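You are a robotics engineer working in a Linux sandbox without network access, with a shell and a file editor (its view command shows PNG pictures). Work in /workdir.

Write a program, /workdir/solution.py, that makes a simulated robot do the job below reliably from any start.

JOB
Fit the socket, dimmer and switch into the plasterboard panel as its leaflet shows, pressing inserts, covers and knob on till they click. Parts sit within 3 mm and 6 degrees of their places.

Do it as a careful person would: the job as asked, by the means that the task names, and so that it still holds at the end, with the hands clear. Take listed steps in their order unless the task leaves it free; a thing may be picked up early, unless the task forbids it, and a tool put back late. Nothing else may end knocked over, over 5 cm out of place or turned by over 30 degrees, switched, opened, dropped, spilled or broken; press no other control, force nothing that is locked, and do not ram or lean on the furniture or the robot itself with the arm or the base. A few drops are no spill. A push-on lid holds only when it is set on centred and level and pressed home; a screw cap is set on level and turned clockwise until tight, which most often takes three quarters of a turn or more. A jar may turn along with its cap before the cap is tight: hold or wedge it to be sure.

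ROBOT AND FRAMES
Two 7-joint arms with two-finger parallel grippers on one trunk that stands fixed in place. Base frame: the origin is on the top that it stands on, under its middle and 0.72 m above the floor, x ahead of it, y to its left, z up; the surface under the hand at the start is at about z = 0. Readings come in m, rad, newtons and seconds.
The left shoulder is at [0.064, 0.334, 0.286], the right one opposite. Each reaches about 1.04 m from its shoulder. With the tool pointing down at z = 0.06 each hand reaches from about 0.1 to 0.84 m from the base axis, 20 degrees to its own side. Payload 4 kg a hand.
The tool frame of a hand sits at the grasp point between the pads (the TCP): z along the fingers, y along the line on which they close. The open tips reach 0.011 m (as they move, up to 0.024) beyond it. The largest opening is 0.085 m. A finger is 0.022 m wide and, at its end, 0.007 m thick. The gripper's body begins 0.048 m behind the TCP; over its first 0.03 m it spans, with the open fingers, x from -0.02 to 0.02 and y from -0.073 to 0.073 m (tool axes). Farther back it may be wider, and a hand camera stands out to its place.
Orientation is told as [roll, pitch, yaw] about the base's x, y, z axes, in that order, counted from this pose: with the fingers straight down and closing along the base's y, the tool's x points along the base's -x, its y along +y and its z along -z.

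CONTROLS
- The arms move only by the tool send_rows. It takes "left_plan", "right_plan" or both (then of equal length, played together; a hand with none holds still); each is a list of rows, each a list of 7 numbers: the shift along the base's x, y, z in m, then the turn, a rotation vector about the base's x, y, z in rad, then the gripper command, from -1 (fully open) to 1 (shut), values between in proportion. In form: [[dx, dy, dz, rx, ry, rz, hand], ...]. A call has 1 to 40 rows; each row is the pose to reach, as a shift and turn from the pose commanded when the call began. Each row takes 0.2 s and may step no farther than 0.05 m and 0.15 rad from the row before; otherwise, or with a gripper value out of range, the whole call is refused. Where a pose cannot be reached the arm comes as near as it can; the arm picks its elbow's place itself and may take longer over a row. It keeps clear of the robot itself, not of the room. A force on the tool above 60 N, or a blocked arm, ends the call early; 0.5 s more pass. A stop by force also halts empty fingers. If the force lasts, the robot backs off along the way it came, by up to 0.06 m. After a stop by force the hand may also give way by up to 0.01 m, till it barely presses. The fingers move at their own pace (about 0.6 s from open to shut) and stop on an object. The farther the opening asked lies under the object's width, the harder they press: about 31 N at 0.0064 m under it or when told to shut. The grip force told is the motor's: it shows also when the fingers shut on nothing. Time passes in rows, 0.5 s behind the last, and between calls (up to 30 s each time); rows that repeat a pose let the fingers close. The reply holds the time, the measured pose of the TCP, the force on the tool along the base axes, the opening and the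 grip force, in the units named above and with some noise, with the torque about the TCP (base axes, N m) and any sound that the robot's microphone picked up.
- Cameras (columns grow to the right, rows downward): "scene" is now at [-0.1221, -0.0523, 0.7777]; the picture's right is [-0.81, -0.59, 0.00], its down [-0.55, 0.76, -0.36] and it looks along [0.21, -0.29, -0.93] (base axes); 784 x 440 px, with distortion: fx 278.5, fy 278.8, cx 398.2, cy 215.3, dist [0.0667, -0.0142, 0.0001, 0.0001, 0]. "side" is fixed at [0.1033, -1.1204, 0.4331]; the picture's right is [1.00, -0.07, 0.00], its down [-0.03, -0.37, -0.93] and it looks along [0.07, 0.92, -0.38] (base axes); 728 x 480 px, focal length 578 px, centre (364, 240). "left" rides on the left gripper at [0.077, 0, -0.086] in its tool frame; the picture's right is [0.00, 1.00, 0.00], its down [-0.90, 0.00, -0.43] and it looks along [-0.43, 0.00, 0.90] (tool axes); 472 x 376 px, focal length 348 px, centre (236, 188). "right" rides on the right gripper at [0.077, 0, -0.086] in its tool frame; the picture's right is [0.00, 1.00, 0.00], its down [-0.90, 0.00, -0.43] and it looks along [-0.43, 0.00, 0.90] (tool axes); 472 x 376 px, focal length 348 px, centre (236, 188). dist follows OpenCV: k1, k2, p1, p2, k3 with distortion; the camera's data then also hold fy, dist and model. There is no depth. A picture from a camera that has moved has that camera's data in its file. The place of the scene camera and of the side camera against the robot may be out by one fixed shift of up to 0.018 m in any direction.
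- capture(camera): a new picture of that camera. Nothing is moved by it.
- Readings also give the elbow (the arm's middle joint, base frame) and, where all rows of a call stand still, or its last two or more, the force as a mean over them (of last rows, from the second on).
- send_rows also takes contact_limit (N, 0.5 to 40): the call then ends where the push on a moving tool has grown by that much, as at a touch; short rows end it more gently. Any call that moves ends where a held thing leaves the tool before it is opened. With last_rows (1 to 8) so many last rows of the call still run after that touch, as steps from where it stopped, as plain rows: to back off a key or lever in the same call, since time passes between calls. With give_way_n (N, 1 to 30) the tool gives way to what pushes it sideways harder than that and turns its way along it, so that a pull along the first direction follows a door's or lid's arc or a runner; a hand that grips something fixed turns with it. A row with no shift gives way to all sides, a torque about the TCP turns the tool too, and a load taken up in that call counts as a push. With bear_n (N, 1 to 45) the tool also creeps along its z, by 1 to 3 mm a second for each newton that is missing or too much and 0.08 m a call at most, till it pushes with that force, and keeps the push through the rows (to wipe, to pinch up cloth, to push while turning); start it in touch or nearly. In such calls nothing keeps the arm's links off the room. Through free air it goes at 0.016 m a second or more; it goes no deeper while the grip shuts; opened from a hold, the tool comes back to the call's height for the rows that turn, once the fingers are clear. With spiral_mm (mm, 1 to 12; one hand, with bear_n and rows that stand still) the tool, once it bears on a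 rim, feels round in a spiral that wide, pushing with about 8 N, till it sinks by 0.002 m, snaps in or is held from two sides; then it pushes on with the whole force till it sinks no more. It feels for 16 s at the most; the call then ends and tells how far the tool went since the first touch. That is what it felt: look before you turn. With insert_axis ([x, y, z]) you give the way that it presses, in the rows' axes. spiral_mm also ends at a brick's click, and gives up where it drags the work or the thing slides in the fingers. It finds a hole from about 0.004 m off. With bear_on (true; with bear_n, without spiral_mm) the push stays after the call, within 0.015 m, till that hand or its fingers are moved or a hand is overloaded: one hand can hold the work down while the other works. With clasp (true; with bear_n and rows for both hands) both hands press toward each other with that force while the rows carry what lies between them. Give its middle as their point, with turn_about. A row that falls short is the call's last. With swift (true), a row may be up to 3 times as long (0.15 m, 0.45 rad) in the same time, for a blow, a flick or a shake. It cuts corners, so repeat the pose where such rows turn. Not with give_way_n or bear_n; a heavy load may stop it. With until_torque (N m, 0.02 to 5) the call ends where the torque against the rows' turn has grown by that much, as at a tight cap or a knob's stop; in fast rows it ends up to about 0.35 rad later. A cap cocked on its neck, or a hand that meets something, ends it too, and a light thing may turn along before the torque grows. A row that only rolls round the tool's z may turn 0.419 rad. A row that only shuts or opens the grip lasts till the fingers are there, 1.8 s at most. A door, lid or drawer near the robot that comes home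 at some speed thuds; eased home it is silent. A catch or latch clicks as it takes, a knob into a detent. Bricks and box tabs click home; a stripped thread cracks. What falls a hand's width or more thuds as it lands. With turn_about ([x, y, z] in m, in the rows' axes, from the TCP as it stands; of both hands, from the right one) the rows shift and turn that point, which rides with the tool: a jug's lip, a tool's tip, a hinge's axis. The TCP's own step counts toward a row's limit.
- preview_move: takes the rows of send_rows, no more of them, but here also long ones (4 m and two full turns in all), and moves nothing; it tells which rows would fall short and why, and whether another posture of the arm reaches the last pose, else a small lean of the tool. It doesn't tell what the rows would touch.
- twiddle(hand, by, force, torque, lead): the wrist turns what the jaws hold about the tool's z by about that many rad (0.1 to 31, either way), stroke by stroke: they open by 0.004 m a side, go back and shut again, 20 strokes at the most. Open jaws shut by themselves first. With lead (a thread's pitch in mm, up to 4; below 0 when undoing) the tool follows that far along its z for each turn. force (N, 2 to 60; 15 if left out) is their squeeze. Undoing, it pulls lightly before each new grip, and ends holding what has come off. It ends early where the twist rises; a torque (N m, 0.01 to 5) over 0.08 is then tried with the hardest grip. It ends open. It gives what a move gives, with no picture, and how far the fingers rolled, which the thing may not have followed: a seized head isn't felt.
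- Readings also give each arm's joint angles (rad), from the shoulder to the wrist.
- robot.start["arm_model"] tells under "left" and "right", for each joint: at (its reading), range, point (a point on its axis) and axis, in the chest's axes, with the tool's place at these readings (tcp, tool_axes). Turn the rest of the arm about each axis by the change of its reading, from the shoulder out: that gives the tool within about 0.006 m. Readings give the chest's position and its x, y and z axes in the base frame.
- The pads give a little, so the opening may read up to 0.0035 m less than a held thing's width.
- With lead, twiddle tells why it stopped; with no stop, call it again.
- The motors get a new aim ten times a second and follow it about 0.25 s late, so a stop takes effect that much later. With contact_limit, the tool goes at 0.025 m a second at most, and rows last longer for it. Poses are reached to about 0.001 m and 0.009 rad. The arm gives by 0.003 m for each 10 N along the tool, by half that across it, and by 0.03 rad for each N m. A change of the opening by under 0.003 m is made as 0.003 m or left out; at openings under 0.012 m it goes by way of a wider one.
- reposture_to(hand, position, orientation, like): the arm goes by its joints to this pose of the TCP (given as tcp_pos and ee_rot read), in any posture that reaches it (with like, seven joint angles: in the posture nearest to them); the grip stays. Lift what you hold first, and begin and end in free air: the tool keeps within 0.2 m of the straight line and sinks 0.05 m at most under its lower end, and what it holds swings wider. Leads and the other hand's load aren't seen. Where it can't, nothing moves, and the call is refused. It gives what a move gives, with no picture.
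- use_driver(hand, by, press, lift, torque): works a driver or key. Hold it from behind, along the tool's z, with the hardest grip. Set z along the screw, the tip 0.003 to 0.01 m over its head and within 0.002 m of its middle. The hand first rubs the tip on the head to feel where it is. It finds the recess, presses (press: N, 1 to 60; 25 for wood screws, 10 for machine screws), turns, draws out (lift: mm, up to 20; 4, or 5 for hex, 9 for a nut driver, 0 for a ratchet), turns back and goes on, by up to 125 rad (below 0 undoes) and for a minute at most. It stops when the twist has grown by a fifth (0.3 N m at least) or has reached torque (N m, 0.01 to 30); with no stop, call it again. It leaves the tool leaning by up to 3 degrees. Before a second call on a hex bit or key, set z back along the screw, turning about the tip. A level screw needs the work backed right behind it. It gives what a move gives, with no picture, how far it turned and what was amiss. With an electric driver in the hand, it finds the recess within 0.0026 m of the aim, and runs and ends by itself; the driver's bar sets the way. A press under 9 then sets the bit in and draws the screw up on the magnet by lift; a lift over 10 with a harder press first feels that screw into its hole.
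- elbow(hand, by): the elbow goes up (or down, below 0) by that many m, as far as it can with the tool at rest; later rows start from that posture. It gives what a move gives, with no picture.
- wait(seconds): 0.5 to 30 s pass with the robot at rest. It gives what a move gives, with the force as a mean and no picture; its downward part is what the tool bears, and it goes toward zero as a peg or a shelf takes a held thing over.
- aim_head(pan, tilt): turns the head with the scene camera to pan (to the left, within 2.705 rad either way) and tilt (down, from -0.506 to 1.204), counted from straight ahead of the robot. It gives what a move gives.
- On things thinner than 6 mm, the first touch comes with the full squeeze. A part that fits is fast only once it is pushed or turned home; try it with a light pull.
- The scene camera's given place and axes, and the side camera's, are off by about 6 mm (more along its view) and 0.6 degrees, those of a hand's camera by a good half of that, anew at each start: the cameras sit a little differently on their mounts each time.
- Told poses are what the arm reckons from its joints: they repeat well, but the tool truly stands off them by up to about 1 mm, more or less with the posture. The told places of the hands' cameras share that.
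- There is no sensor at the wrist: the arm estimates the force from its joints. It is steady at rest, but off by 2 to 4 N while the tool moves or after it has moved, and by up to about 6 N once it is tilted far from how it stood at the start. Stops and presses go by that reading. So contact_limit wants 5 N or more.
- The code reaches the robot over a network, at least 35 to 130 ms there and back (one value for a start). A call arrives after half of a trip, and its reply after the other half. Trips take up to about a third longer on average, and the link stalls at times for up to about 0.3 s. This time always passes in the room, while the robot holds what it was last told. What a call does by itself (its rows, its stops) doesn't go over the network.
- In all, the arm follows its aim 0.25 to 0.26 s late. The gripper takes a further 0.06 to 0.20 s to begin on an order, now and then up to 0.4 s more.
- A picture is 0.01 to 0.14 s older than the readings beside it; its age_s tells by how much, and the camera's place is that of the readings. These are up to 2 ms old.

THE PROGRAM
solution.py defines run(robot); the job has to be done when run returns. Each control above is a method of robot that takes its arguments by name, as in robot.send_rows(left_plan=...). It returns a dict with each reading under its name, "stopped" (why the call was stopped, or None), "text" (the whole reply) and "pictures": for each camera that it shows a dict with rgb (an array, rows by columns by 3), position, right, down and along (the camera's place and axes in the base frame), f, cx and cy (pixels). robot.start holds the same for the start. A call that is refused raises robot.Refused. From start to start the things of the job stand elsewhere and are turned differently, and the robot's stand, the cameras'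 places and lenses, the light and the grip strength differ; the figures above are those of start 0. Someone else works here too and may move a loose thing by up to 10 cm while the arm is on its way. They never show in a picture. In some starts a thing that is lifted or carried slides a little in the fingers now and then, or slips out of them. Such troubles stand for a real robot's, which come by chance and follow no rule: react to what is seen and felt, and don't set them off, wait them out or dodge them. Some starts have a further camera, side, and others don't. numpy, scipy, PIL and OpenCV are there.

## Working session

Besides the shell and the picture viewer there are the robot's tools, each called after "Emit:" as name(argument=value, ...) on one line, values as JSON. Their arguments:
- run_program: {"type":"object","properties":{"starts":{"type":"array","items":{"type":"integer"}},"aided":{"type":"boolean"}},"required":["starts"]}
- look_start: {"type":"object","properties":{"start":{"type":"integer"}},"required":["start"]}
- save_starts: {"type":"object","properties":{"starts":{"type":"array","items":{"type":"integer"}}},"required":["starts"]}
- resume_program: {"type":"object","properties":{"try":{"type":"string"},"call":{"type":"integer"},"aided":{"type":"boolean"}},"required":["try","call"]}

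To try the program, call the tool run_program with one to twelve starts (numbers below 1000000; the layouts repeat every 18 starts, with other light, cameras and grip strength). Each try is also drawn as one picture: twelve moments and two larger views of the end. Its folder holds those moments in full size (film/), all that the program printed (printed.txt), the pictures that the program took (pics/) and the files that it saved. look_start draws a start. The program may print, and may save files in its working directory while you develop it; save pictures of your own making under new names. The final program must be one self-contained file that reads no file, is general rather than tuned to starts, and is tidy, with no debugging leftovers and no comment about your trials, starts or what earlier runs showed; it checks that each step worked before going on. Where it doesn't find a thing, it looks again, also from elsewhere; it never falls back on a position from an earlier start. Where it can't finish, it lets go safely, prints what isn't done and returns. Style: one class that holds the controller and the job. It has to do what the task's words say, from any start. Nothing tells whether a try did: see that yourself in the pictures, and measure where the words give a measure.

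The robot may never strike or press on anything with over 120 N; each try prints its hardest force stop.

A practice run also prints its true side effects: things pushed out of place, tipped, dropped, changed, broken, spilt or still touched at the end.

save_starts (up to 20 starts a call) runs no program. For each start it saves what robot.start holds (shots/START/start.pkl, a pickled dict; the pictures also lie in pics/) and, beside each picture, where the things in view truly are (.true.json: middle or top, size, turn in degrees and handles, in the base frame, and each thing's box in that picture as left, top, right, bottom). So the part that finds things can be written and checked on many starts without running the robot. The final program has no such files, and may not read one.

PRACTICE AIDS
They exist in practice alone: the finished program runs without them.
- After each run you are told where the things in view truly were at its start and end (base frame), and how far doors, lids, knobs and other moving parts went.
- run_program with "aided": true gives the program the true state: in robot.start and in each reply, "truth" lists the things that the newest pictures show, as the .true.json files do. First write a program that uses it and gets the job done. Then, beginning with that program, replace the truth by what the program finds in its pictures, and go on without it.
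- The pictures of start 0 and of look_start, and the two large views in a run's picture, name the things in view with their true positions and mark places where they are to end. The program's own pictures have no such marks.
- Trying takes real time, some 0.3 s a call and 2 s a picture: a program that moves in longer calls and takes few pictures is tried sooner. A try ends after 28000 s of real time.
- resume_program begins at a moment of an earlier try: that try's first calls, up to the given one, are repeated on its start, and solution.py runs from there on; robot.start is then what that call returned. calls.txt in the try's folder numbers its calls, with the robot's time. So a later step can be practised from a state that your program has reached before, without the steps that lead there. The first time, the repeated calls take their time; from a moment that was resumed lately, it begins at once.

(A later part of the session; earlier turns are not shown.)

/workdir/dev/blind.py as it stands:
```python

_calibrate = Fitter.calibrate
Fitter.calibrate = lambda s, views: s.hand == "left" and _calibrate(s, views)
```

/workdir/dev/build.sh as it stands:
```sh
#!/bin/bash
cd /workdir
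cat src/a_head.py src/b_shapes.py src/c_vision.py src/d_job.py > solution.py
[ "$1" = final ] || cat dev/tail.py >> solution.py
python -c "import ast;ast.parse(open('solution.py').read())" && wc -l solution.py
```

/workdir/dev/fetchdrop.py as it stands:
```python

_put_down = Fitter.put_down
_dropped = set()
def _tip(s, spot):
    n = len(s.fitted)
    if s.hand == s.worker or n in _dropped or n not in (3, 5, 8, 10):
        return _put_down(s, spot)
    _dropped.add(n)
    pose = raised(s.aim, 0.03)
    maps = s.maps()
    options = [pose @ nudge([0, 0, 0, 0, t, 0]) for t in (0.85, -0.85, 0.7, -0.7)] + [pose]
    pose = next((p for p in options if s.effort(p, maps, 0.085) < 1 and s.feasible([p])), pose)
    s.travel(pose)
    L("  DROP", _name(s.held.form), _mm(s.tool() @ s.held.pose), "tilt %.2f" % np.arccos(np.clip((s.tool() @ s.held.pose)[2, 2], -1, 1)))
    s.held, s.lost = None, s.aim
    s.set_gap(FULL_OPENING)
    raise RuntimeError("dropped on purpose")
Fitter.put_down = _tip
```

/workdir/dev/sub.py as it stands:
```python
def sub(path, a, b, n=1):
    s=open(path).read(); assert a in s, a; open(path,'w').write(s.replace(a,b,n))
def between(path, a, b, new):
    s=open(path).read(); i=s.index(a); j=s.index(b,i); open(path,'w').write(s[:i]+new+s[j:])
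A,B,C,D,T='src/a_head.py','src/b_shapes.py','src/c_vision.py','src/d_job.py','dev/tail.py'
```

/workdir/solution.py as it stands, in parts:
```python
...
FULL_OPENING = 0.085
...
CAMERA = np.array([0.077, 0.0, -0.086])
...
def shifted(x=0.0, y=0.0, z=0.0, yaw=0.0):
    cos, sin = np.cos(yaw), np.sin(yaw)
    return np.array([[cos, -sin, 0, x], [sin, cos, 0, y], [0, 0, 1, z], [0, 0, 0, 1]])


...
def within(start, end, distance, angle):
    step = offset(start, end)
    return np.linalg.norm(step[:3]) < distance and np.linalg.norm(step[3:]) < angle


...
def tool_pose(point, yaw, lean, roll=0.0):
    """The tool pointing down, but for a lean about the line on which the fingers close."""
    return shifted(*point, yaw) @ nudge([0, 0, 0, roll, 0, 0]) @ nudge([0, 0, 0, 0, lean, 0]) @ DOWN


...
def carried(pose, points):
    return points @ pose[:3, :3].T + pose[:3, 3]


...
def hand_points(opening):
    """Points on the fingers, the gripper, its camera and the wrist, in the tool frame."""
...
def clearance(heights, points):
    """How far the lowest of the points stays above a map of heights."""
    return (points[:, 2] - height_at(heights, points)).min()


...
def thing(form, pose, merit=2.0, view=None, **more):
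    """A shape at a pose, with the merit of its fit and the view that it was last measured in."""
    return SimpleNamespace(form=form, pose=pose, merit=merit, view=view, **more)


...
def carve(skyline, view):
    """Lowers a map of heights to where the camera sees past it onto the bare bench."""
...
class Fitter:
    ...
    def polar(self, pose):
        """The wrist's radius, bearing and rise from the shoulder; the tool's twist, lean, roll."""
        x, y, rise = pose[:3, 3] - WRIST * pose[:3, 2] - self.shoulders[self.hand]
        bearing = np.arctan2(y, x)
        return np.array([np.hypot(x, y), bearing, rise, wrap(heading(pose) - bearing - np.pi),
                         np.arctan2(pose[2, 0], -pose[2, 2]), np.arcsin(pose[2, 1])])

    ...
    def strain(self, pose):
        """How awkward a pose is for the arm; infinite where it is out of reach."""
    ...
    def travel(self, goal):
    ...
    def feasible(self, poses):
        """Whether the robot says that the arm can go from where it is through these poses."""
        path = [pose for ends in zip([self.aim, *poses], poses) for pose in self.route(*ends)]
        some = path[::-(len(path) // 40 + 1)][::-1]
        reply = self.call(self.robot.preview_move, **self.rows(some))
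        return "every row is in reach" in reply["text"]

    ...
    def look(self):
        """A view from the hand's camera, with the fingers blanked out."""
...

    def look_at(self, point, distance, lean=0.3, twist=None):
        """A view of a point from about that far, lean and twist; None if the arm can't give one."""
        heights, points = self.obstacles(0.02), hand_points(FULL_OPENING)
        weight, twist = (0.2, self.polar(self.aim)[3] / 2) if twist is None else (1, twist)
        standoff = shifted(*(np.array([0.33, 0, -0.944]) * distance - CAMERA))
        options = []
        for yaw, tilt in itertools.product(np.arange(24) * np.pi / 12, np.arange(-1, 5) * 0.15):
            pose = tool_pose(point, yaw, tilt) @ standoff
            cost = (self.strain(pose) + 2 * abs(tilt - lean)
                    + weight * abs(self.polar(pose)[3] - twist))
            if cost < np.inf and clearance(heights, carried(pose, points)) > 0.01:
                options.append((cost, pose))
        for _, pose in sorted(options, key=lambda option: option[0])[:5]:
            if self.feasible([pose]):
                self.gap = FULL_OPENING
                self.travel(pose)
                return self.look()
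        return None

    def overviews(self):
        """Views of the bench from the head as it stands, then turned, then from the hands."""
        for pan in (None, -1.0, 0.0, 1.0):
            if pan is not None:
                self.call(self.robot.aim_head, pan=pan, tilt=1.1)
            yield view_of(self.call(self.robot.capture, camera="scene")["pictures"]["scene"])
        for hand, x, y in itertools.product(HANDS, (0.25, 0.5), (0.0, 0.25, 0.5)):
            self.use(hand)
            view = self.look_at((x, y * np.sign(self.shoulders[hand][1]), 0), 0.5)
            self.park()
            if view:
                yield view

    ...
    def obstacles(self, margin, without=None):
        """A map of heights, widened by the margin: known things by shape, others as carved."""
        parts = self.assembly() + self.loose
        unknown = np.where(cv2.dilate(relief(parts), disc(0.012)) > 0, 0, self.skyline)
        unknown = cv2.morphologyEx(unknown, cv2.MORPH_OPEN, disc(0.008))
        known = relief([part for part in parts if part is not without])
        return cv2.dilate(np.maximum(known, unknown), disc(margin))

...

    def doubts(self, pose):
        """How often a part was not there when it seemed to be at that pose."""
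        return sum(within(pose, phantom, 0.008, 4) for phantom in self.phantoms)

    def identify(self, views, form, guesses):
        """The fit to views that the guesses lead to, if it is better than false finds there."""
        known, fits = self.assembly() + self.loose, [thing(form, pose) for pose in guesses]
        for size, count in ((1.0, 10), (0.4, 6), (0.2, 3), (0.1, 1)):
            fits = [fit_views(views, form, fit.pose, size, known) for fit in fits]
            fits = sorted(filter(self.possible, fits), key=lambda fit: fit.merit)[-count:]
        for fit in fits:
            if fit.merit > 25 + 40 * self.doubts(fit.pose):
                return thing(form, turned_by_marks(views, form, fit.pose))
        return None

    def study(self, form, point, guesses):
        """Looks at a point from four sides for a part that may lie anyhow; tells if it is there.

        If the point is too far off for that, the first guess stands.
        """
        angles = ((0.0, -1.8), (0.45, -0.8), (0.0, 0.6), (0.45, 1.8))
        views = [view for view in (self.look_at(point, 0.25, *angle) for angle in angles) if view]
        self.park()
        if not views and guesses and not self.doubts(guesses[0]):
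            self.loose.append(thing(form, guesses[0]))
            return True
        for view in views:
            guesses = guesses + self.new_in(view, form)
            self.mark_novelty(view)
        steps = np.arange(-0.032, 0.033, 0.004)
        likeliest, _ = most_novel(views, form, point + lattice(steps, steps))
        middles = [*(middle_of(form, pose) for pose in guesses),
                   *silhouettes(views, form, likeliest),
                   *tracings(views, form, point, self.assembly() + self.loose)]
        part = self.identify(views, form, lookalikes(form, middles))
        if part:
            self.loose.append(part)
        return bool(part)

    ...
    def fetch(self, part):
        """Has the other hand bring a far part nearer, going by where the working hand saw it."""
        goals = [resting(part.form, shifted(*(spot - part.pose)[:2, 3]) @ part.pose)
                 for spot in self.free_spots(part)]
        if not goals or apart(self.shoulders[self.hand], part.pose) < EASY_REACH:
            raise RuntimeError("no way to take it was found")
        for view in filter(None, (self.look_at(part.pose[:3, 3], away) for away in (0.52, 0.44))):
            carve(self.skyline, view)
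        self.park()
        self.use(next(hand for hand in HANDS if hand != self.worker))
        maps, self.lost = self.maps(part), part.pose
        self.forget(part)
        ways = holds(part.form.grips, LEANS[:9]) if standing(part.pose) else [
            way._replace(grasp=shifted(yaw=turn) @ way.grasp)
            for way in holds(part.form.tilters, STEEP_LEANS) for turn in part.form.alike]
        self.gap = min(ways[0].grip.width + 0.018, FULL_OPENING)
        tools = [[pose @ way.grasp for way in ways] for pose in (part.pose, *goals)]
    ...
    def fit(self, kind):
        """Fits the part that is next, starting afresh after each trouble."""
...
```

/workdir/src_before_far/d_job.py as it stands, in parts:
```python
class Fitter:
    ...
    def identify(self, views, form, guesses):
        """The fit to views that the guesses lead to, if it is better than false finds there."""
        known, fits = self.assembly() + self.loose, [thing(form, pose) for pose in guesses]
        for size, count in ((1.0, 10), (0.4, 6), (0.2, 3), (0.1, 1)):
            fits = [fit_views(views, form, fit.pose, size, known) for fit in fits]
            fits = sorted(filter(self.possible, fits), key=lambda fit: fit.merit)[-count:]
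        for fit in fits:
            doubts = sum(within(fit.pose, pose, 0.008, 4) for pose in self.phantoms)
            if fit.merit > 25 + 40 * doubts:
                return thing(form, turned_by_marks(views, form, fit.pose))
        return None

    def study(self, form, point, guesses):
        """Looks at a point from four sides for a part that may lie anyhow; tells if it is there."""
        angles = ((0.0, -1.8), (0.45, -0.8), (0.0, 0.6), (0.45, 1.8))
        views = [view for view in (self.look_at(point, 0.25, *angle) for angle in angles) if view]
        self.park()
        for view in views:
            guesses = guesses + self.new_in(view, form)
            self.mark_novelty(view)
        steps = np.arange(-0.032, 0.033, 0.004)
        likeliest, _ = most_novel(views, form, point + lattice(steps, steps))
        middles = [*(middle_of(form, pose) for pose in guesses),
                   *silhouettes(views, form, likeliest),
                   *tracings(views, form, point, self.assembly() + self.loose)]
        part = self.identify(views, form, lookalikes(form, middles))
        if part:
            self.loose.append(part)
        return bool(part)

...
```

```bash
cd /workdir && sed -n 120,363p src/c_vision.py; grep -n "DROP\|SEARCH\|FETCH\|RECOVER" runs/072_start48/log.txt | cut -c1-190 | tail -42
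```

```text
            turns = np.arange(0, form.period - 0.01, np.pi / 30)
            yaws = np.tile(turns, len(places))
            places, scores = places.repeat(len(turns), axis=0), scores.repeat(len(turns))
        batches = np.array_split(np.arange(len(places)), len(places) // 20000 + 1)
        shares = np.concatenate([spot_shares(view, spots, places[i], yaws[i]) for i in batches])
        good = shares >= spots[2]
        places, yaws, scores = places[good], yaws[good], (scores + shares)[good]
    poses = []
    while len(places) and len(poses) < most:
        best = scores.argmax()
        gaps = np.linalg.norm(places - places[best], axis=1)
        turn = wrap(yaws - yaws[best], form.period or 1)
        alike = (gaps < size / 4) & (abs(turn) < 0.4) & (scores > scores[best] - 0.05)
        poses.append(shifted(*places[alike].mean(axis=0), yaws[best] + turn[alike].mean()))
        places, yaws, scores = (values[gaps > size / 2] for values in (places, yaws, scores))
    return poses


def edge_profiles(view, points, tangents, reach):
    """Pixels, normals, and the contrast across the edge at quarter pixels along each normal."""
    pixels = project(view, points)
    along = project(view, points + 1e-4 * tangents) - pixels
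    along /= np.linalg.norm(along, axis=1, keepdims=True) + 1e-12
    normals = along[:, ::-1] * (1, -1)
    steps = np.arange(-4 * reach - 3, 4 * reach + 4) / 4
    lines = pixels[:, None] + steps[:, None] * normals[:, None]
    values = sum(cv2.remap(view.image, (lines + side * along[:, None]).astype(np.float32), None,
                           cv2.INTER_CUBIC, borderMode=cv2.BORDER_REPLICATE) for side in (-1, 0, 1))
    return pixels, normals, np.linalg.norm(values[:, 6:] - values[:, :-6], axis=2) / 3


def fit_edges(view, form, pose, spread, axes=None, screens=()):
    """Moves a pose, within about the spread along and about the axes, onto the picture's edges.

    screens are things that may hide edges.  Returns the pose, the share of the edges in
    sight that were found, and those edges with their pixels; None if too few are in sight.
    """
    axes = pose if axes is None else axes
    local = np.linalg.inv(axes) @ pose
    spread = np.array(spread)
    outline, chamfer = form.edges, form.chamfer
    if pose[2, 2] < 0.9:
        outline, chamfer = np.vstack([outline, form.under]), chamfer + 0.0007
    random = np.random.default_rng(0)
    step = np.zeros(6)

    def pose_at(units):
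        return axes @ nudge(units * spread) @ local

    for stage in range(4):
        pose = pose_at(step)
        points = carried(pose, outline[:, :3])
        shown = in_sight(view, points, [thing(form, pose), *screens])
        if shown.sum() < 20:
            return None
        edges, points = outline[shown], points[shown]
        pixels = project(view, points)
        motion = np.stack([project(view, carried(pose_at(step + 0.01 * unit), edges[:, :3]))
                           - pixels for unit in np.eye(6)], axis=2) / 0.01
        reach = 2 if stage else int(min(2.5 * np.linalg.norm(motion, axis=(1, 2)).max(), 60)) + 2
        _, normals, contrast = edge_profiles(view, points, edges[:, 3:] @ pose[:3, :3].T, reach)
        slopes = np.einsum("ni,nij->nj", normals, motion)
        index = np.arange(len(points))
        if stage == 0:
            for width in (1.0, 0.5, 0.25, 0.12, 0.06):
                blur = max(width * reach / 5, 0.5)
                merit = cv2.GaussianBlur(contrast / (contrast + 12), (0, 1), blur)
                tries = np.vstack([step, step + width * random.normal(size=(1200, 6))])
                slots = np.rint(4 * (tries @ slopes.T + reach)).astype(int).clip(0, 8 * reach)
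                step = tries[np.argmax(merit[index, slots].mean(1) - 0.004 * (tries ** 2).sum(1))]
            continue
        before, middle, after = contrast[:, :-2], contrast[:, 1:-1], contrast[:, 2:]
        offsets = np.arange(1 - 4 * reach, 4 * reach) / 4
        peaks = np.where((middle > before) & (middle >= after), np.minimum(middle, 30), 0)
        best = (peaks * np.exp(-(offsets / 1.5) ** 2)).argmax(axis=1)
        before, middle, after = (values[index, best] for values in (before, middle, after))
        curvature = np.minimum(before - 2 * middle + after, -1e-6)
        misses = offsets[best] + (before - after) / curvature / 8
        trust = np.clip((peaks[index, best] - 4) / 12, 0, 1)
        change = np.zeros(6)
        for _ in range(5):
            weights = trust / (1 + ((misses - slopes @ change) / 0.4) ** 2)
            weighted = slopes.T * weights
            change = np.linalg.solve(weighted @ slopes + np.eye(6), weighted @ misses - step)
        step = step + change
    slack = chamfer * view.focal[0] / np.linalg.norm(points - view.pose[:3, 3], axis=1)
    found = (trust > 0.1) & (abs(misses - slopes @ change) < 0.9 + slack)
    return SimpleNamespace(pose=pose_at(step), support=found.mean(), points=edges[found, :3],
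                           pixels=(pixels + misses[:, None] * normals)[found],
                           normals=normals[found])


def turned_by_marks(views, form, pose):
    """The pose turned so that the thing's marks lie on edges in the pictures."""
    if form.marks is None or pose[2, 2] < 0.7:
        return pose
    marks, turns = form.marks
    window = circle(form.window), form.height - 0.001, form.height + 0.005

    def merit(turned):
        points, tangents = carried(turned, marks[:, :3]), marks[:, 3:] @ turned[:3, :3].T
        shown = np.array([hidden(points, view.pose[:3, 3], pose, window) for view in views])
        contrast = np.max([edge_profiles(view, points, tangents, 1)[2] for view in views], axis=2)
        return np.sum(shown * contrast / (contrast + 10)) / max(shown.sum(), 1)

    return max((pose @ shifted(yaw=turn) for turn in turns), key=merit)


def detections(view, form, level=0.0):
    """Fits of all things of one shape that stand upright at that level."""
    fits = []
    for pose in sightings(view, form, level):
        spread = (0.002, 0.002, 0.0003, 0.002, 0.002, 0.06 if form.period else 1e-4)
        fit = fit_edges(view, form, pose, spread)
        if fit is None or fit.support < 0.72:
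            continue
        fit.pose = turned_by_marks([view], form, fit.pose)
        place, yaw = fit.pose[None, :3, 3], np.array([heading(fit.pose)])
        shares = [spot_shares(view, spots, place, yaw)[0] for spots in form.spots]
        if all(share >= spots[2] for share, spots in zip(shares, form.spots)):
            fit.merit = fit.support + np.mean(shares)
            fits.append(fit)
    return fits


def painted(view, form, pose):
    """The mask of the pixels that a thing covers."""
    mask = np.zeros_like(view.colours)
    for solid in form.solids:
        outline = np.int32(np.rint(project(view, carried(pose, corners(solid)))))
        cv2.fillConvexPoly(mask, cv2.convexHull(outline), 1)
    return mask


def behind(view, heights):
    """The mask of the pixels that look onto something in a map of heights."""
    rows, columns = np.indices(view.colours.shape)
    rays = np.dstack([(np.dstack([columns, rows]) - view.centre) / view.focal, np.ones(rows.shape)])
    rays, eye = rays @ view.pose[:3, :3].T, view.pose[:3, 3]
    rays = rays / np.minimum(rays[..., 2:], -0.01)
    return np.any([height_at(heights, eye + rays * (level - eye[2])) > level + 0.003
                   for level in np.arange(0, eye[2], 0.01)], axis=0)


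def most_novel(views, form, points):
    """The point round which the views show the most novel pixels, and the share of these."""
    shares = np.zeros(len(points))
    for view in views:
        distance = np.linalg.norm(points.mean(axis=0) - view.pose[:3, 3])
        size = 0.4 * np.ptp(form.edges[:, 1]) * view.focal[0] / distance
        blurred = cv2.GaussianBlur(np.pad(view.novelty[1:-1, 1:-1].clip(0), 1), (0, 0), size)
        columns, rows = np.rint(project(view, points)).astype(int).T
        inside = (0 <= rows) & (rows < len(blurred)) & (0 <= columns) & (columns < blurred.shape[1])
        shares[inside] += blurred[rows[inside], columns[inside]] / len(views)
    return points[shares.argmax()], shares.max()


def silhouettes(views, form, point):
    """Poses of a thing's middle, near a point and however turned, that cover the novel pixels."""
    random = np.random.default_rng(0)
    lift = shifted(z=-form.height / 2)

    def scored(pose):
        masks = [painted(view, form, pose @ lift) for view in views]
        return sum(view.novelty[mask > 0].sum() for view, mask in zip(views, masks)), pose

    field = [scored(shifted(*point, yaw) @ nudge([0, 0, 0, tilt, 0, 0]))
             for tilt in (0, form.lying, np.pi) for yaw in ROUND]
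    for width, count in ((1.0, 32), (0.7, 20), (0.5, 12), (0.3, 8), (0.2, 5)):
        for _ in range(30):
            steps = width * random.normal(size=(len(field), 6)) * np.repeat([0.005, 0.1], 3)
            field = [max(old, scored(moved(old[1], step)), key=lambda entry: entry[0])
                     for old, step in zip(field, steps)]
        field = sorted(field, key=lambda entry: entry[0])[-count:]
    return [pose for _, pose in field]


def novel_edges(view, known):
    """The edges that known things do not account for, as complex numbers at twice their angle."""
    across, down = (cv2.Sobel(view.image, -1, *order) for order in ((1, 0), (0, 1)))
    field = ((down - 1j * across) ** 2).sum(axis=2)
    mask = np.uint8(view.colours == 0)
    for part in known:
        edges = part.form.edges[in_sight(view, carried(part.pose, part.form.edges[:, :3]), known)]
        lines = project(view, carried(part.pose, strokes(edges, 0.005)))
        cv2.polylines(mask, np.int32(np.rint(lines)), False, 1, 3)
    return np.where(mask, 0, field / (abs(field) + 600))


def tracings(views, form, point, known):
    """Poses of a thing's middle, near a point and nearly level, that follow the novel edges."""
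    random = np.random.default_rng(0)
    lines = strokes(form.edges[::len(form.edges) // 36], 0.001) - (0, 0, form.height / 2)
    fields = [novel_edges(view, known) for view in views]
    tries = random.uniform(-1, 1, (1, 50000, 6)) * (0.07, 0.07, 0.02, 0.35, 0.35, np.pi)
    for blur, count in ((4, 600), (4, 300), (3, 150), (2, 60), (1.5, 30), (1, 12), (1, 6)):
        flat = tries.reshape(-1, 6)
        turns = Rotation.from_euler("XYZ", flat[:, 3:]).as_matrix()
        points = np.einsum("nij,kej->enki", turns, lines) + flat[:, None, :3] + point
        merits = np.zeros(tries.shape[:2])
        for view, field in zip(views, fields):
            start, end = project(view, points) @ (1, 1j)
            found = map_coordinates(gaussian_filter(field, blur), [start.imag, start.real], order=0)
            merits.flat += (found * np.exp(-2j * np.angle(end - start))).real.mean(axis=1)
        kept = np.argsort(-merits.max(axis=0))[:count]
        best = tries[merits.argmax(axis=0)[kept], kept]
        steps = blur * random.normal(size=(30, count, 6)) * np.repeat([0.0005, 0.02], 3)
        tries = np.vstack([best[None], best + steps])
    return [nudge([*point + step[:3], *Rotation.from_euler("XYZ", step[3:]).as_rotvec()])
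            for step in best]


def lookalikes(form, middles):
    """The poses of a thing that has about the same outline as with its middle at one of these."""
    turns = form.alike if form.period == np.pi else [0]
    return [middle @ flip @ shifted(z=-form.height / 2, yaw=turn)
            for middle in middles for flip in (np.eye(4), DOWN) for turn in turns]


def misfit(view, fit, pose, camera=None):
    """By how many pixels the edges of a fit are missed, with the thing or the camera elsewhere."""
    pixels = project(view, carried(pose, fit.points), camera)
    return ((pixels - fit.pixels) * fit.normals).sum(axis=1)


def fit_views(views, form, pose, size, screens):
    """A thing fitted to the edges in several views; edges that are missing cost it merit."""
    spread = size * np.array([0.002, 0.002, 0.002, 0.05, 0.05, 0.05 if form.period else 1e-4])
    axes = middle_of(form, pose)
    fits = [(view, fit_edges(view, form, pose, spread, axes, screens)) for view in views]
    fits = [(view, fit) for view, fit in fits if fit and fit.support]

    def pose_at(units):
        return axes @ nudge(units * spread) @ shifted(z=-form.height / 2)

    def misses(units):
        return np.concatenate([0.3 * units, *(misfit(*pair, pose_at(units)) for pair in fits)])

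    best = least_squares(misses, np.zeros(6), loss="cauchy", f_scale=0.7, max_nfev=8)
    found = sum(len(fit.points) for _, fit in fits)
    shown = sum(len(fit.points) / fit.support for _, fit in fits)
    return thing(form, pose_at(best.x), merit=found - 3 * (shown - found))


188:  SEARCH dimmer insert [400.7 -85.3  27.4] #316-329 [('[400.9 -85.3   0.3] -87.2', 'tilt 0.00')] merits [(637, 0.0), (637, 0.0), (637, 0.0)]
205:  FETCH switch insert [ 300.9 -520.3   -0.1] 80.8
211:  DROP switch insert [ 262.8 -514.5   77.4] 80.9 tilt 0.85
212:  RECOVER #371 pic 74  w 0.0851 [ 301.6 -520.8  112.1] 170.8 sup 0.99 ['switch insert: dropped on purpose']
224:  SEARCH switch insert [ 292.8 -528.3   19.2] #379-395 [('[ 272.5 -522.7   15.4] 83.4', 'tilt 1.01')] merits [(604, 1.0), (604, 1.0), (595, 1.0)]
225:  FETCH switch insert [ 272.5 -522.7   15.4] 83.4
232:  RECOVER #414 pic 81  w 0.0781 [306.  -24.5 110.1] 173.4 sup 0.91 ['switch insert: dropped on purpose']
242:  SEARCH switch insert [303.1 -21.4  19.2] #421-435 [('[287.  -21.4  15. ] 83.3', 'tilt 1.01')] merits [(746, 1.0), (746, 1.0), (746, 1.0)]
311:  FETCH dimmer cover [ 133.8 -616.9   -0. ] 82.7
316:  DROP dimmer cover [ 114.5 -614.1   68.7] 82.7 tilt 0.85
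317:  RECOVER #588 pic 109  w 0.0851 [ 133.7 -616.5   85.8] 172.7 sup 0.98 ['dimmer cover: dropped on purpose']
332:  SEARCH dimmer cover [61.7 63.5  7. ] #607-620 [] merits [(-220, 0.9), (-265, 0.1), (-299, 0.2)]
335:  SEARCH dimmer cover [ -10.3 -543.4    7. ] #624-626 [] merits [(0, 2.8), (0, 2.8), (0, 0.4)]
341:  SEARCH dimmer cover [  -5.1 -622.4    7. ] #630-634 [] merits [(0, 2.8), (0, 2.8), (0, 0.4)]
348:  SEARCH dimmer cover [ 259.9 -209.    73. ] #637-650 [] merits [(-188, 0.4), (-449, 1.5), (-543, 1.1)]
356:  SEARCH dimmer cover [ 259.9 -280.    73. ] #653-667 [('[ 260.2 -280.5   57. ] -89.9', 'tilt 0.10')] merits [(98, 0.1), (82, 0.1), (-28, 0.1)]
367:  RECOVER #685 pic 133  w 0.0269 [ 260.4 -280.7   94.4] -179.9 sup 0.73 ['dimmer cover: the fingers did not close on it']
378:  SEARCH dimmer cover [ 260.  -279.1   73. ] #689-705 [] merits [(-309, 0.1), (-653, 0.5), (-724, 0.1)]
389:  SEARCH dimmer cover [61.7 63.5  7. ] #720-733 [] merits [(-318, 0.9), (-348, 1.1), (-398, 0.7)]
399:  SEARCH dimmer cover [ 309.7 -511.4    7. ] #736-752 [] merits []
405:  SEARCH dimmer cover [   2.9 -622.4    7. ] #756-760 [] merits [(0, 2.8), (0, 2.8), (0, 0.4)]
412:  SEARCH dimmer cover [ 259.9 -209.    73. ] #763-776 [] merits [(-500, 1.1), (-640, 2.0)]
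420:  SEARCH dimmer cover [ 259.9 -280.    73. ] #779-793 [] merits [(60, 0.1), (60, 0.0), (-167, 0.3)]
428:  SEARCH dimmer cover [ 259.9 -351.    73. ] #796-810 [] merits [(-402, 1.0), (-465, 0.9), (-647, 1.6)]
439:  SEARCH dimmer cover [ 50.1 -56.5   7. ] #822-836 [] merits [(-429, 1.0), (-503, 0.8), (-549, 0.6)]
446:  SEARCH dimmer cover [ 297.  -165.8   73. ] #839-852 [] merits [(-86, 0.0), (-90, 0.0), (-92, 0.0)]
460:  SEARCH dimmer cover [ 297.  -394.1   73. ] #861-879 [('[ 256.4 -352.2   52.4] 90.1', 'tilt 0.10')] merits [(76, 0.1), (10, 0.2), (-46, 0.2)]
471:  SEARCH dimmer cover [ 256.4 -352.2   73. ] #883-898 [('[ 260.5 -352.4   53.2] -179.3', 'tilt 0.14')] merits [(66, 0.1), (-9, 0.0), (-56, 0.0)]
479:  RECOVER #909 pic 194  w 0.0752 [ 266.1 -347.7   84.8] 91.8 sup 0.61 ['dimmer cover: something is in the way']
490:  RECOVER #921 pic 196  w 0.0749 [ 260.8 -351.4   87.2] -179.6 sup 0.60 ['dimmer cover: something is in the way']
499:  RECOVER #934 pic 198  w 0.0733 [ 261.  -348.1  100.2] -1.1 sup 0.50 ['dimmer cover: it was not between the fingers']
508:  SEARCH dimmer cover [ 260.6 -352.6   73. ] #939-954 [] merits [(-204, 0.3), (-390, 0.7), (-630, 1.5)]
519:  SEARCH dimmer cover [61.7 63.5  7. ] #969-982 [] merits [(-288, 0.7), (-348, 0.8), (-382, 0.9)]
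527:  SEARCH dimmer cover [ 301.7 -511.4    7. ] #985-1000 [] merits [(-785, 0.1), (-793, 0.2), (-819, 0.0)]
533:  SEARCH dimmer cover [  -5.1 -622.4    7. ] #1004-1008 [] merits [(0, 2.8), (0, 2.8), (0, 0.4)]
540:  SEARCH dimmer cover [ 259.9 -209.    73. ] #1011-1024 [] merits [(-518, 1.3), (-675, 1.8), (-789, 0.4)]
549:  SEARCH dimmer cover [ 259.9 -280.    73. ] #1027-1042 [] merits [(51, 0.1), (6, 0.1), (-202, 0.3)]
557:  SEARCH dimmer cover [ 259.9 -351.    73. ] #1045-1059 [] merits [(-248, 0.3), (-489, 1.8)]
567:  SEARCH dimmer cover [ 50.1 -56.5   7. ] #1071-1084 [] merits [(-288, 1.1), (-424, 0.9), (-437, 1.0)]
575:  SEARCH dimmer cover [ 297.  -165.8   73. ] #1087-1101 [] merits [(-70, 0.0), (-163, 3.1), (-164, 3.1)]
588:  SEARCH dimmer cover [ 297.  -394.1   73. ] #1110-1127 [] merits [(-13, 0.1), (-39, 0.2), (-48, 0.2)]
598:  RECOVER #1152 pic 260  w 0.0851 [ 424.9 -405.1  252.5] 134.9 sup 0.58 ['a part was not found']
```

```bash
cd /workdir && cat runs/06[29]_*/log.txt | grep "^calibrated" | awk '{print $2,$3}' | sort | uniq -c; python - <<'E'
exec(open('dev/sub.py').read())
between(D,'''    def look_at(self, point, distance''','''    def overviews(self):''','''    def look_at(self, point, distance, lean=0.3, twist=None):
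        """A view of a point from about that far, lean and twist; None if the arm can't give one.

        A point that is beyond the arm's reach is looked at from farther off.
        """
        heights, points = self.obstacles(0.02), hand_points(FULL_OPENING)
        weight, aim = (0.2, self.polar(self.aim)[3] / 2) if twist is None else (1, twist)
        standoff = shifted(*(np.array([0.33, 0, -0.944]) * distance - CAMERA))
        options = []
        for yaw, tilt in itertools.product(np.arange(24) * np.pi / 12, np.arange(-1, 5) * 0.15):
            pose = tool_pose(point, yaw, tilt) @ standoff
            cost = (self.strain(pose) + 2 * abs(tilt - lean)
                    + weight * abs(self.polar(pose)[3] - aim))
            if cost < np.inf and clearance(heights, carried(pose, points)) > 0.01:
                options.append((cost, pose))
        for _, pose in sorted(options, key=lambda option: option[0])[:5]:
            if self.feasible([pose]):
                self.gap = FULL_OPENING
                self.travel(pose)
                return self.look()
        return self.look_at(point, distance + 0.1, lean, twist) if distance < 0.5 else None

''')
sub(D,'''    def doubts(self, pose):
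        """How often a part was not there when it seemed to be at that pose."""
        return sum(within(pose, phantom, 0.008, 4) for phantom in self.phantoms)

''','')
sub(D,'''            if fit.merit > 25 + 40 * self.doubts(fit.pose):
''','''            doubts = sum(within(fit.pose, pose, 0.008, 4) for pose in self.phantoms)
            if fit.merit > 25 + 40 * doubts:
''')
sub(D,'''        """Looks at a point from four sides for a part that may lie anyhow; tells if it is there.

        If the point is too far off for that, the first guess stands.
        """
''','''        """Looks at a point from four sides for a part that may lie anyhow; tells if it is there."""
''')
sub(D,'''        if not views and guesses and not self.doubts(guesses[0]):
            self.loose.append(thing(form, guesses[0]))
            return True
''','')
sub(D,'''        for view in filter(None, (self.look_at(part.pose[:3, 3], away) for away in (0.52, 0.44))):
            carve(self.skyline, view)
''','''        view = self.look_at(part.pose[:3, 3], 0.44)
        if view:
            carve(self.skyline, view)
''')
E
dev/build.sh && cat dev/blind.py dev/fetchdrop.py >> solution.py
```

```text
      1 left 11
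     18 right 10
      5 right 9
1860 solution.py
```

Emit:
run_program(starts=[48,196,198,200])

```text
start 48: the program ran to its end; ended at 3079 s after 1554 calls; force stops 0; side effects: gang frame on the floor; picture: runs/073_start48/film.png
truly, at the start (base frame, m): wall box middle [0.143, -0.103, 0.024], turned -122.0 degrees; wall box middle [0.308, -0.041, 0.024], turned -112.0 degrees; wall box middle [0.431, -0.083, 0.024], turned -92.0 degrees; triple frame middle [0.406, -0.264, 0.006], turned -82.0 degrees; socket insert middle [0.43, -0.489, 0.02], turned -112.0 degrees; dimmer insert middle [0.143, -0.494, 0.028], turned -87.0 degrees; switch insert middle [0.301, -0.52, 0.02], turned -99.0 degrees; socket cover middle [0.144, 0.073, 0.007], turned -118.0 degrees; dimmer cover middle [0.134, -0.617, 0.007], turned -97.0 degrees; switch rocker middle [0.413, 0.039, 0.007], turned -83.0 degrees; dimmer knob middle [0.311, -0.652, 0.008], turned -84.0 degrees; panel leaflet middle [0.613, -0.261, 0.133], turned -95.0 degrees; worn stator middle [0.34, 0.155, 0.05], turned -90.0 degrees; wing nut middle [0.43, 0.17, 0.012], turned -120.0 degrees; new stator middle [0.24, 0.16, 0.05], turned -90.0 degrees
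truly, at the end (base frame, m): wall box middle [0.26, -0.28, 0.034], turned -91.0 degrees; wall box middle [0.26, -0.351, 0.034], turned -90.0 degrees; wall box middle [0.26, -0.209, 0.034], turned -90.0 degrees; triple frame middle [0.441, 0.847, -0.714], turned -154.0 degrees; socket insert middle [0.26, -0.209, 0.05], turned -90.0 degrees; dimmer insert middle [0.253, 0.53, 0.032], turned 59.0 degrees; switch insert middle [0.26, -0.351, 0.05], turned 90.0 degrees; socket cover middle [0.26, -0.209, 0.066], turned -90.0 degrees; dimmer cover middle [0.017, -0.606, 0.007], turned -124.0 degrees; switch rocker middle [0.413, 0.039, 0.007], turned -83.0 degrees; dimmer knob middle [0.311, -0.652, 0.008], turned -84.0 degrees; scrap tray middle [0.271, 0.544, 0.018], turned -91.0 degrees; outlet flange middle [0.405, 0.375, 0.027], turned -87.0 degrees; pump leaflet middle [0.649, 0.335, 0.133], turned -90.0 degrees; wing nut middle [0.43, 0.245, 0.012], turned -70.0 degrees
socket insert: dropped on purpose
dimmer insert: the way to it is not seen to be clear
switch insert: dropped on purpose
dimmer cover: dropped on purpose
dimmer cover: the fingers did not close on it
dimmer cover: something is in the way
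dimmer cover: the fingers did not close on it
dimmer cover: the fingers did not close on it
a part was not found
Not fitted: dimmer cover, switch rocker, knob

start 196: the program ran to its end; ended at 836 s after 492 calls; force stops 0; side effects: none; picture: runs/073_start196/film.png
truly, at the start (base frame, m): wall box middle [0.108, -0.063, 0.024], turned -84.0 degrees; wall box middle [0.274, -0.042, 0.024], turned -107.0 degrees; wall box middle [0.408, -0.056, 0.024], turned -81.0 degrees; triple frame middle [0.402, -0.233, 0.006], turned -82.0 degrees; socket insert middle [0.434, -0.559, 0.02], turned -73.0 degrees; dimmer insert middle [0.181, -0.495, 0.028], turned -118.0 degrees; switch insert middle [0.329, -0.503, 0.02], turned -104.0 degrees; socket cover middle [0.175, 0.038, 0.007], turned -101.0 degrees; dimmer cover middle [0.196, -0.601, 0.007], turned -99.0 degrees; switch rocker middle [0.31, 0.063, 0.007], turned -78.0 degrees; dimmer knob middle [0.352, -0.597, 0.008], turned -116.0 degrees; panel leaflet middle [0.628, -0.233, 0.133], turned -100.0 degrees; worn stator middle [0.34, 0.155, 0.05], turned -90.0 degrees; wing nut middle [0.43, 0.17, 0.012], turned -120.0 degrees; new stator middle [0.24, 0.16, 0.05], turned -90.0 degrees
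truly, at the end (base frame, m): wall box middle [0.26, -0.351, 0.034], turned -89.0 degrees; wall box middle [0.26, -0.281, 0.034], turned -89.0 degrees; wall box middle [0.26, -0.208, 0.034], turned -88.0 degrees; triple frame middle [0.402, -0.233, 0.006], turned -82.0 degrees; socket insert middle [0.458, -0.602, 0.02], turned -42.0 degrees; dimmer insert middle [0.181, -0.495, 0.028], turned -118.0 degrees; switch insert middle [0.329, -0.503, 0.02], turned -104.0 degrees; socket cover middle [0.175, 0.038, 0.007], turned -101.0 degrees; dimmer cover middle [0.196, -0.601, 0.007], turned -99.0 degrees; switch rocker middle [0.31, 0.063, 0.007], turned -78.0 degrees; dimmer knob middle [0.352, -0.597, 0.008], turned -116.0 degrees; scrap tray middle [0.275, 0.545, 0.018], turned -90.0 degrees; outlet flange middle [0.405, 0.375, 0.027], turned -87.0 degrees; pump leaflet middle [0.649, 0.335, 0.133], turned -90.0 degrees; wing nut middle [0.43, 0.245, 0.012], turned -70.0 degrees
socket insert: dropped on purpose
a part was not found
Not fitted: socket insert, dimmer insert, switch insert, frame, socket cover, dimmer cover, switch rocker, knob

start 198: the program ran to its end; ended at 946 s after 498 calls; force stops 0; side effects: none; picture: runs/073_start198/film.png
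truly, at the start (base frame, m): wall box middle [0.18, -0.077, 0.024], turned -109.0 degrees; wall box middle [0.313, -0.076, 0.024], turned -74.0 degrees; wall box middle [0.496, -0.101, 0.024], turned -74.0 degrees; triple frame middle [0.42, -0.278, 0.006], turned -90.0 degrees; socket insert middle [0.442, -0.521, 0.02], turned -82.0 degrees; dimmer insert middle [0.194, -0.488, 0.028], turned -86.0 degrees; switch insert middle [0.336, -0.509, 0.02], turned -104.0 degrees; socket cover middle [0.272, 0.079, 0.007], turned -79.0 degrees; dimmer cover middle [0.109, -0.565, 0.007], turned -94.0 degrees; switch rocker middle [0.382, 0.022, 0.007], turned -106.0 degrees; dimmer knob middle [0.321, -0.637, 0.008], turned -76.0 degrees; worn stator middle [0.34, 0.155, 0.05], turned -90.0 degrees; wing nut middle [0.43, 0.17, 0.012], turned -120.0 degrees; panel leaflet middle [0.662, -0.22, 0.133], turned -91.0 degrees; new stator middle [0.24, 0.16, 0.05], turned -90.0 degrees; wing nut middle [0.43, 0.245, 0.012], turned -70.0 degrees
truly, at the end (base frame, m): wall box middle [0.261, -0.28, 0.034], turned -88.0 degrees; wall box middle [0.26, -0.21, 0.034], turned -90.0 degrees; wall box middle [0.26, -0.351, 0.034], turned -87.0 degrees; triple frame middle [0.42, -0.278, 0.006], turned -90.0 degrees; socket insert middle [0.548, -0.566, 0.02], turned -45.0 degrees; dimmer insert middle [0.194, -0.488, 0.028], turned -86.0 degrees; switch insert middle [0.336, -0.509, 0.02], turned -104.0 degrees; socket cover middle [0.272, 0.079, 0.007], turned -79.0 degrees; dimmer cover middle [0.109, -0.565, 0.007], turned -94.0 degrees; switch rocker middle [0.382, 0.022, 0.007], turned -106.0 degrees; dimmer knob middle [0.321, -0.637, 0.008], turned -76.0 degrees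; scrap tray middle [0.275, 0.545, 0.018], turned -90.0 degrees; outlet flange middle [0.405, 0.375, 0.027], turned -87.0 degrees; pump leaflet middle [0.649, 0.335, 0.133], turned -90.0 degrees; wing nut middle [0.43, 0.245, 0.012], turned -70.0 degrees
wall box: it was not between the fingers
socket insert: dropped on purpose
a part was not found
Not fitted: socket insert, dimmer insert, switch insert, frame, socket cover, dimmer cover, switch rocker, knob

start 200: the program ran to its end; ended at 1840 s after 829 calls; force stops 0; side effects: none; picture: runs/073_start200/film.png
truly, at the start (base frame, m): wall box middle [0.148, -0.066, 0.024], turned -122.0 degrees; wall box middle [0.318, -0.076, 0.024], turned -90.0 degrees; wall box middle [0.458, -0.045, 0.024], turned -82.0 degrees; triple frame middle [0.424, -0.291, 0.006], turned -94.0 degrees; socket insert middle [0.378, -0.472, 0.02], turned -118.0 degrees; dimmer insert middle [0.181, -0.51, 0.028], turned -94.0 degrees; switch insert middle [0.276, -0.482, 0.02], turned -94.0 degrees; socket cover middle [0.153, 0.079, 0.007], turned -100.0 degrees; dimmer cover middle [0.149, -0.601, 0.007], turned -91.0 degrees; switch rocker middle [0.348, 0.022, 0.007], turned -99.0 degrees; dimmer knob middle [0.34, -0.607, 0.008], turned -58.0 degrees; worn stator middle [0.34, 0.155, 0.05], turned -90.0 degrees; panel leaflet middle [0.606, -0.352, 0.133], turned -93.0 degrees; wing nut middle [0.43, 0.17, 0.012], turned -120.0 degrees; new stator middle [0.24, 0.16, 0.05], turned -90.0 degrees
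truly, at the end (base frame, m): wall box middle [0.259, -0.209, 0.034], turned -89.0 degrees; wall box middle [0.26, -0.281, 0.034], turned -90.0 degrees; triple frame middle [0.26, -0.28, 0.062], turned -90.0 degrees; socket insert middle [0.26, -0.209, 0.05], turned -90.0 degrees; dimmer insert middle [0.26, -0.28, 0.057], turned -90.0 degrees; switch insert middle [0.26, -0.351, 0.05], turned -90.0 degrees; socket cover middle [0.26, -0.209, 0.066], turned -90.0 degrees; dimmer cover middle [0.26, -0.28, 0.066], turned -90.0 degrees; switch rocker middle [0.26, -0.351, 0.066], turned -90.0 degrees; dimmer knob middle [0.26, -0.28, 0.082], turned -103.0 degrees; scrap tray middle [0.275, 0.545, 0.018], turned -90.0 degrees; outlet flange middle [0.405, 0.375, 0.027], turned -87.0 degrees; pump leaflet middle [0.649, 0.335, 0.133], turned -90.0 degrees; wing nut middle [0.43, 0.245, 0.012], turned -70.0 degrees
socket insert: it was not between the fingers
socket insert: dropped on purpose
dimmer cover: dropped on purpose
knob: dropped on purpose
knob: something is in the way
```

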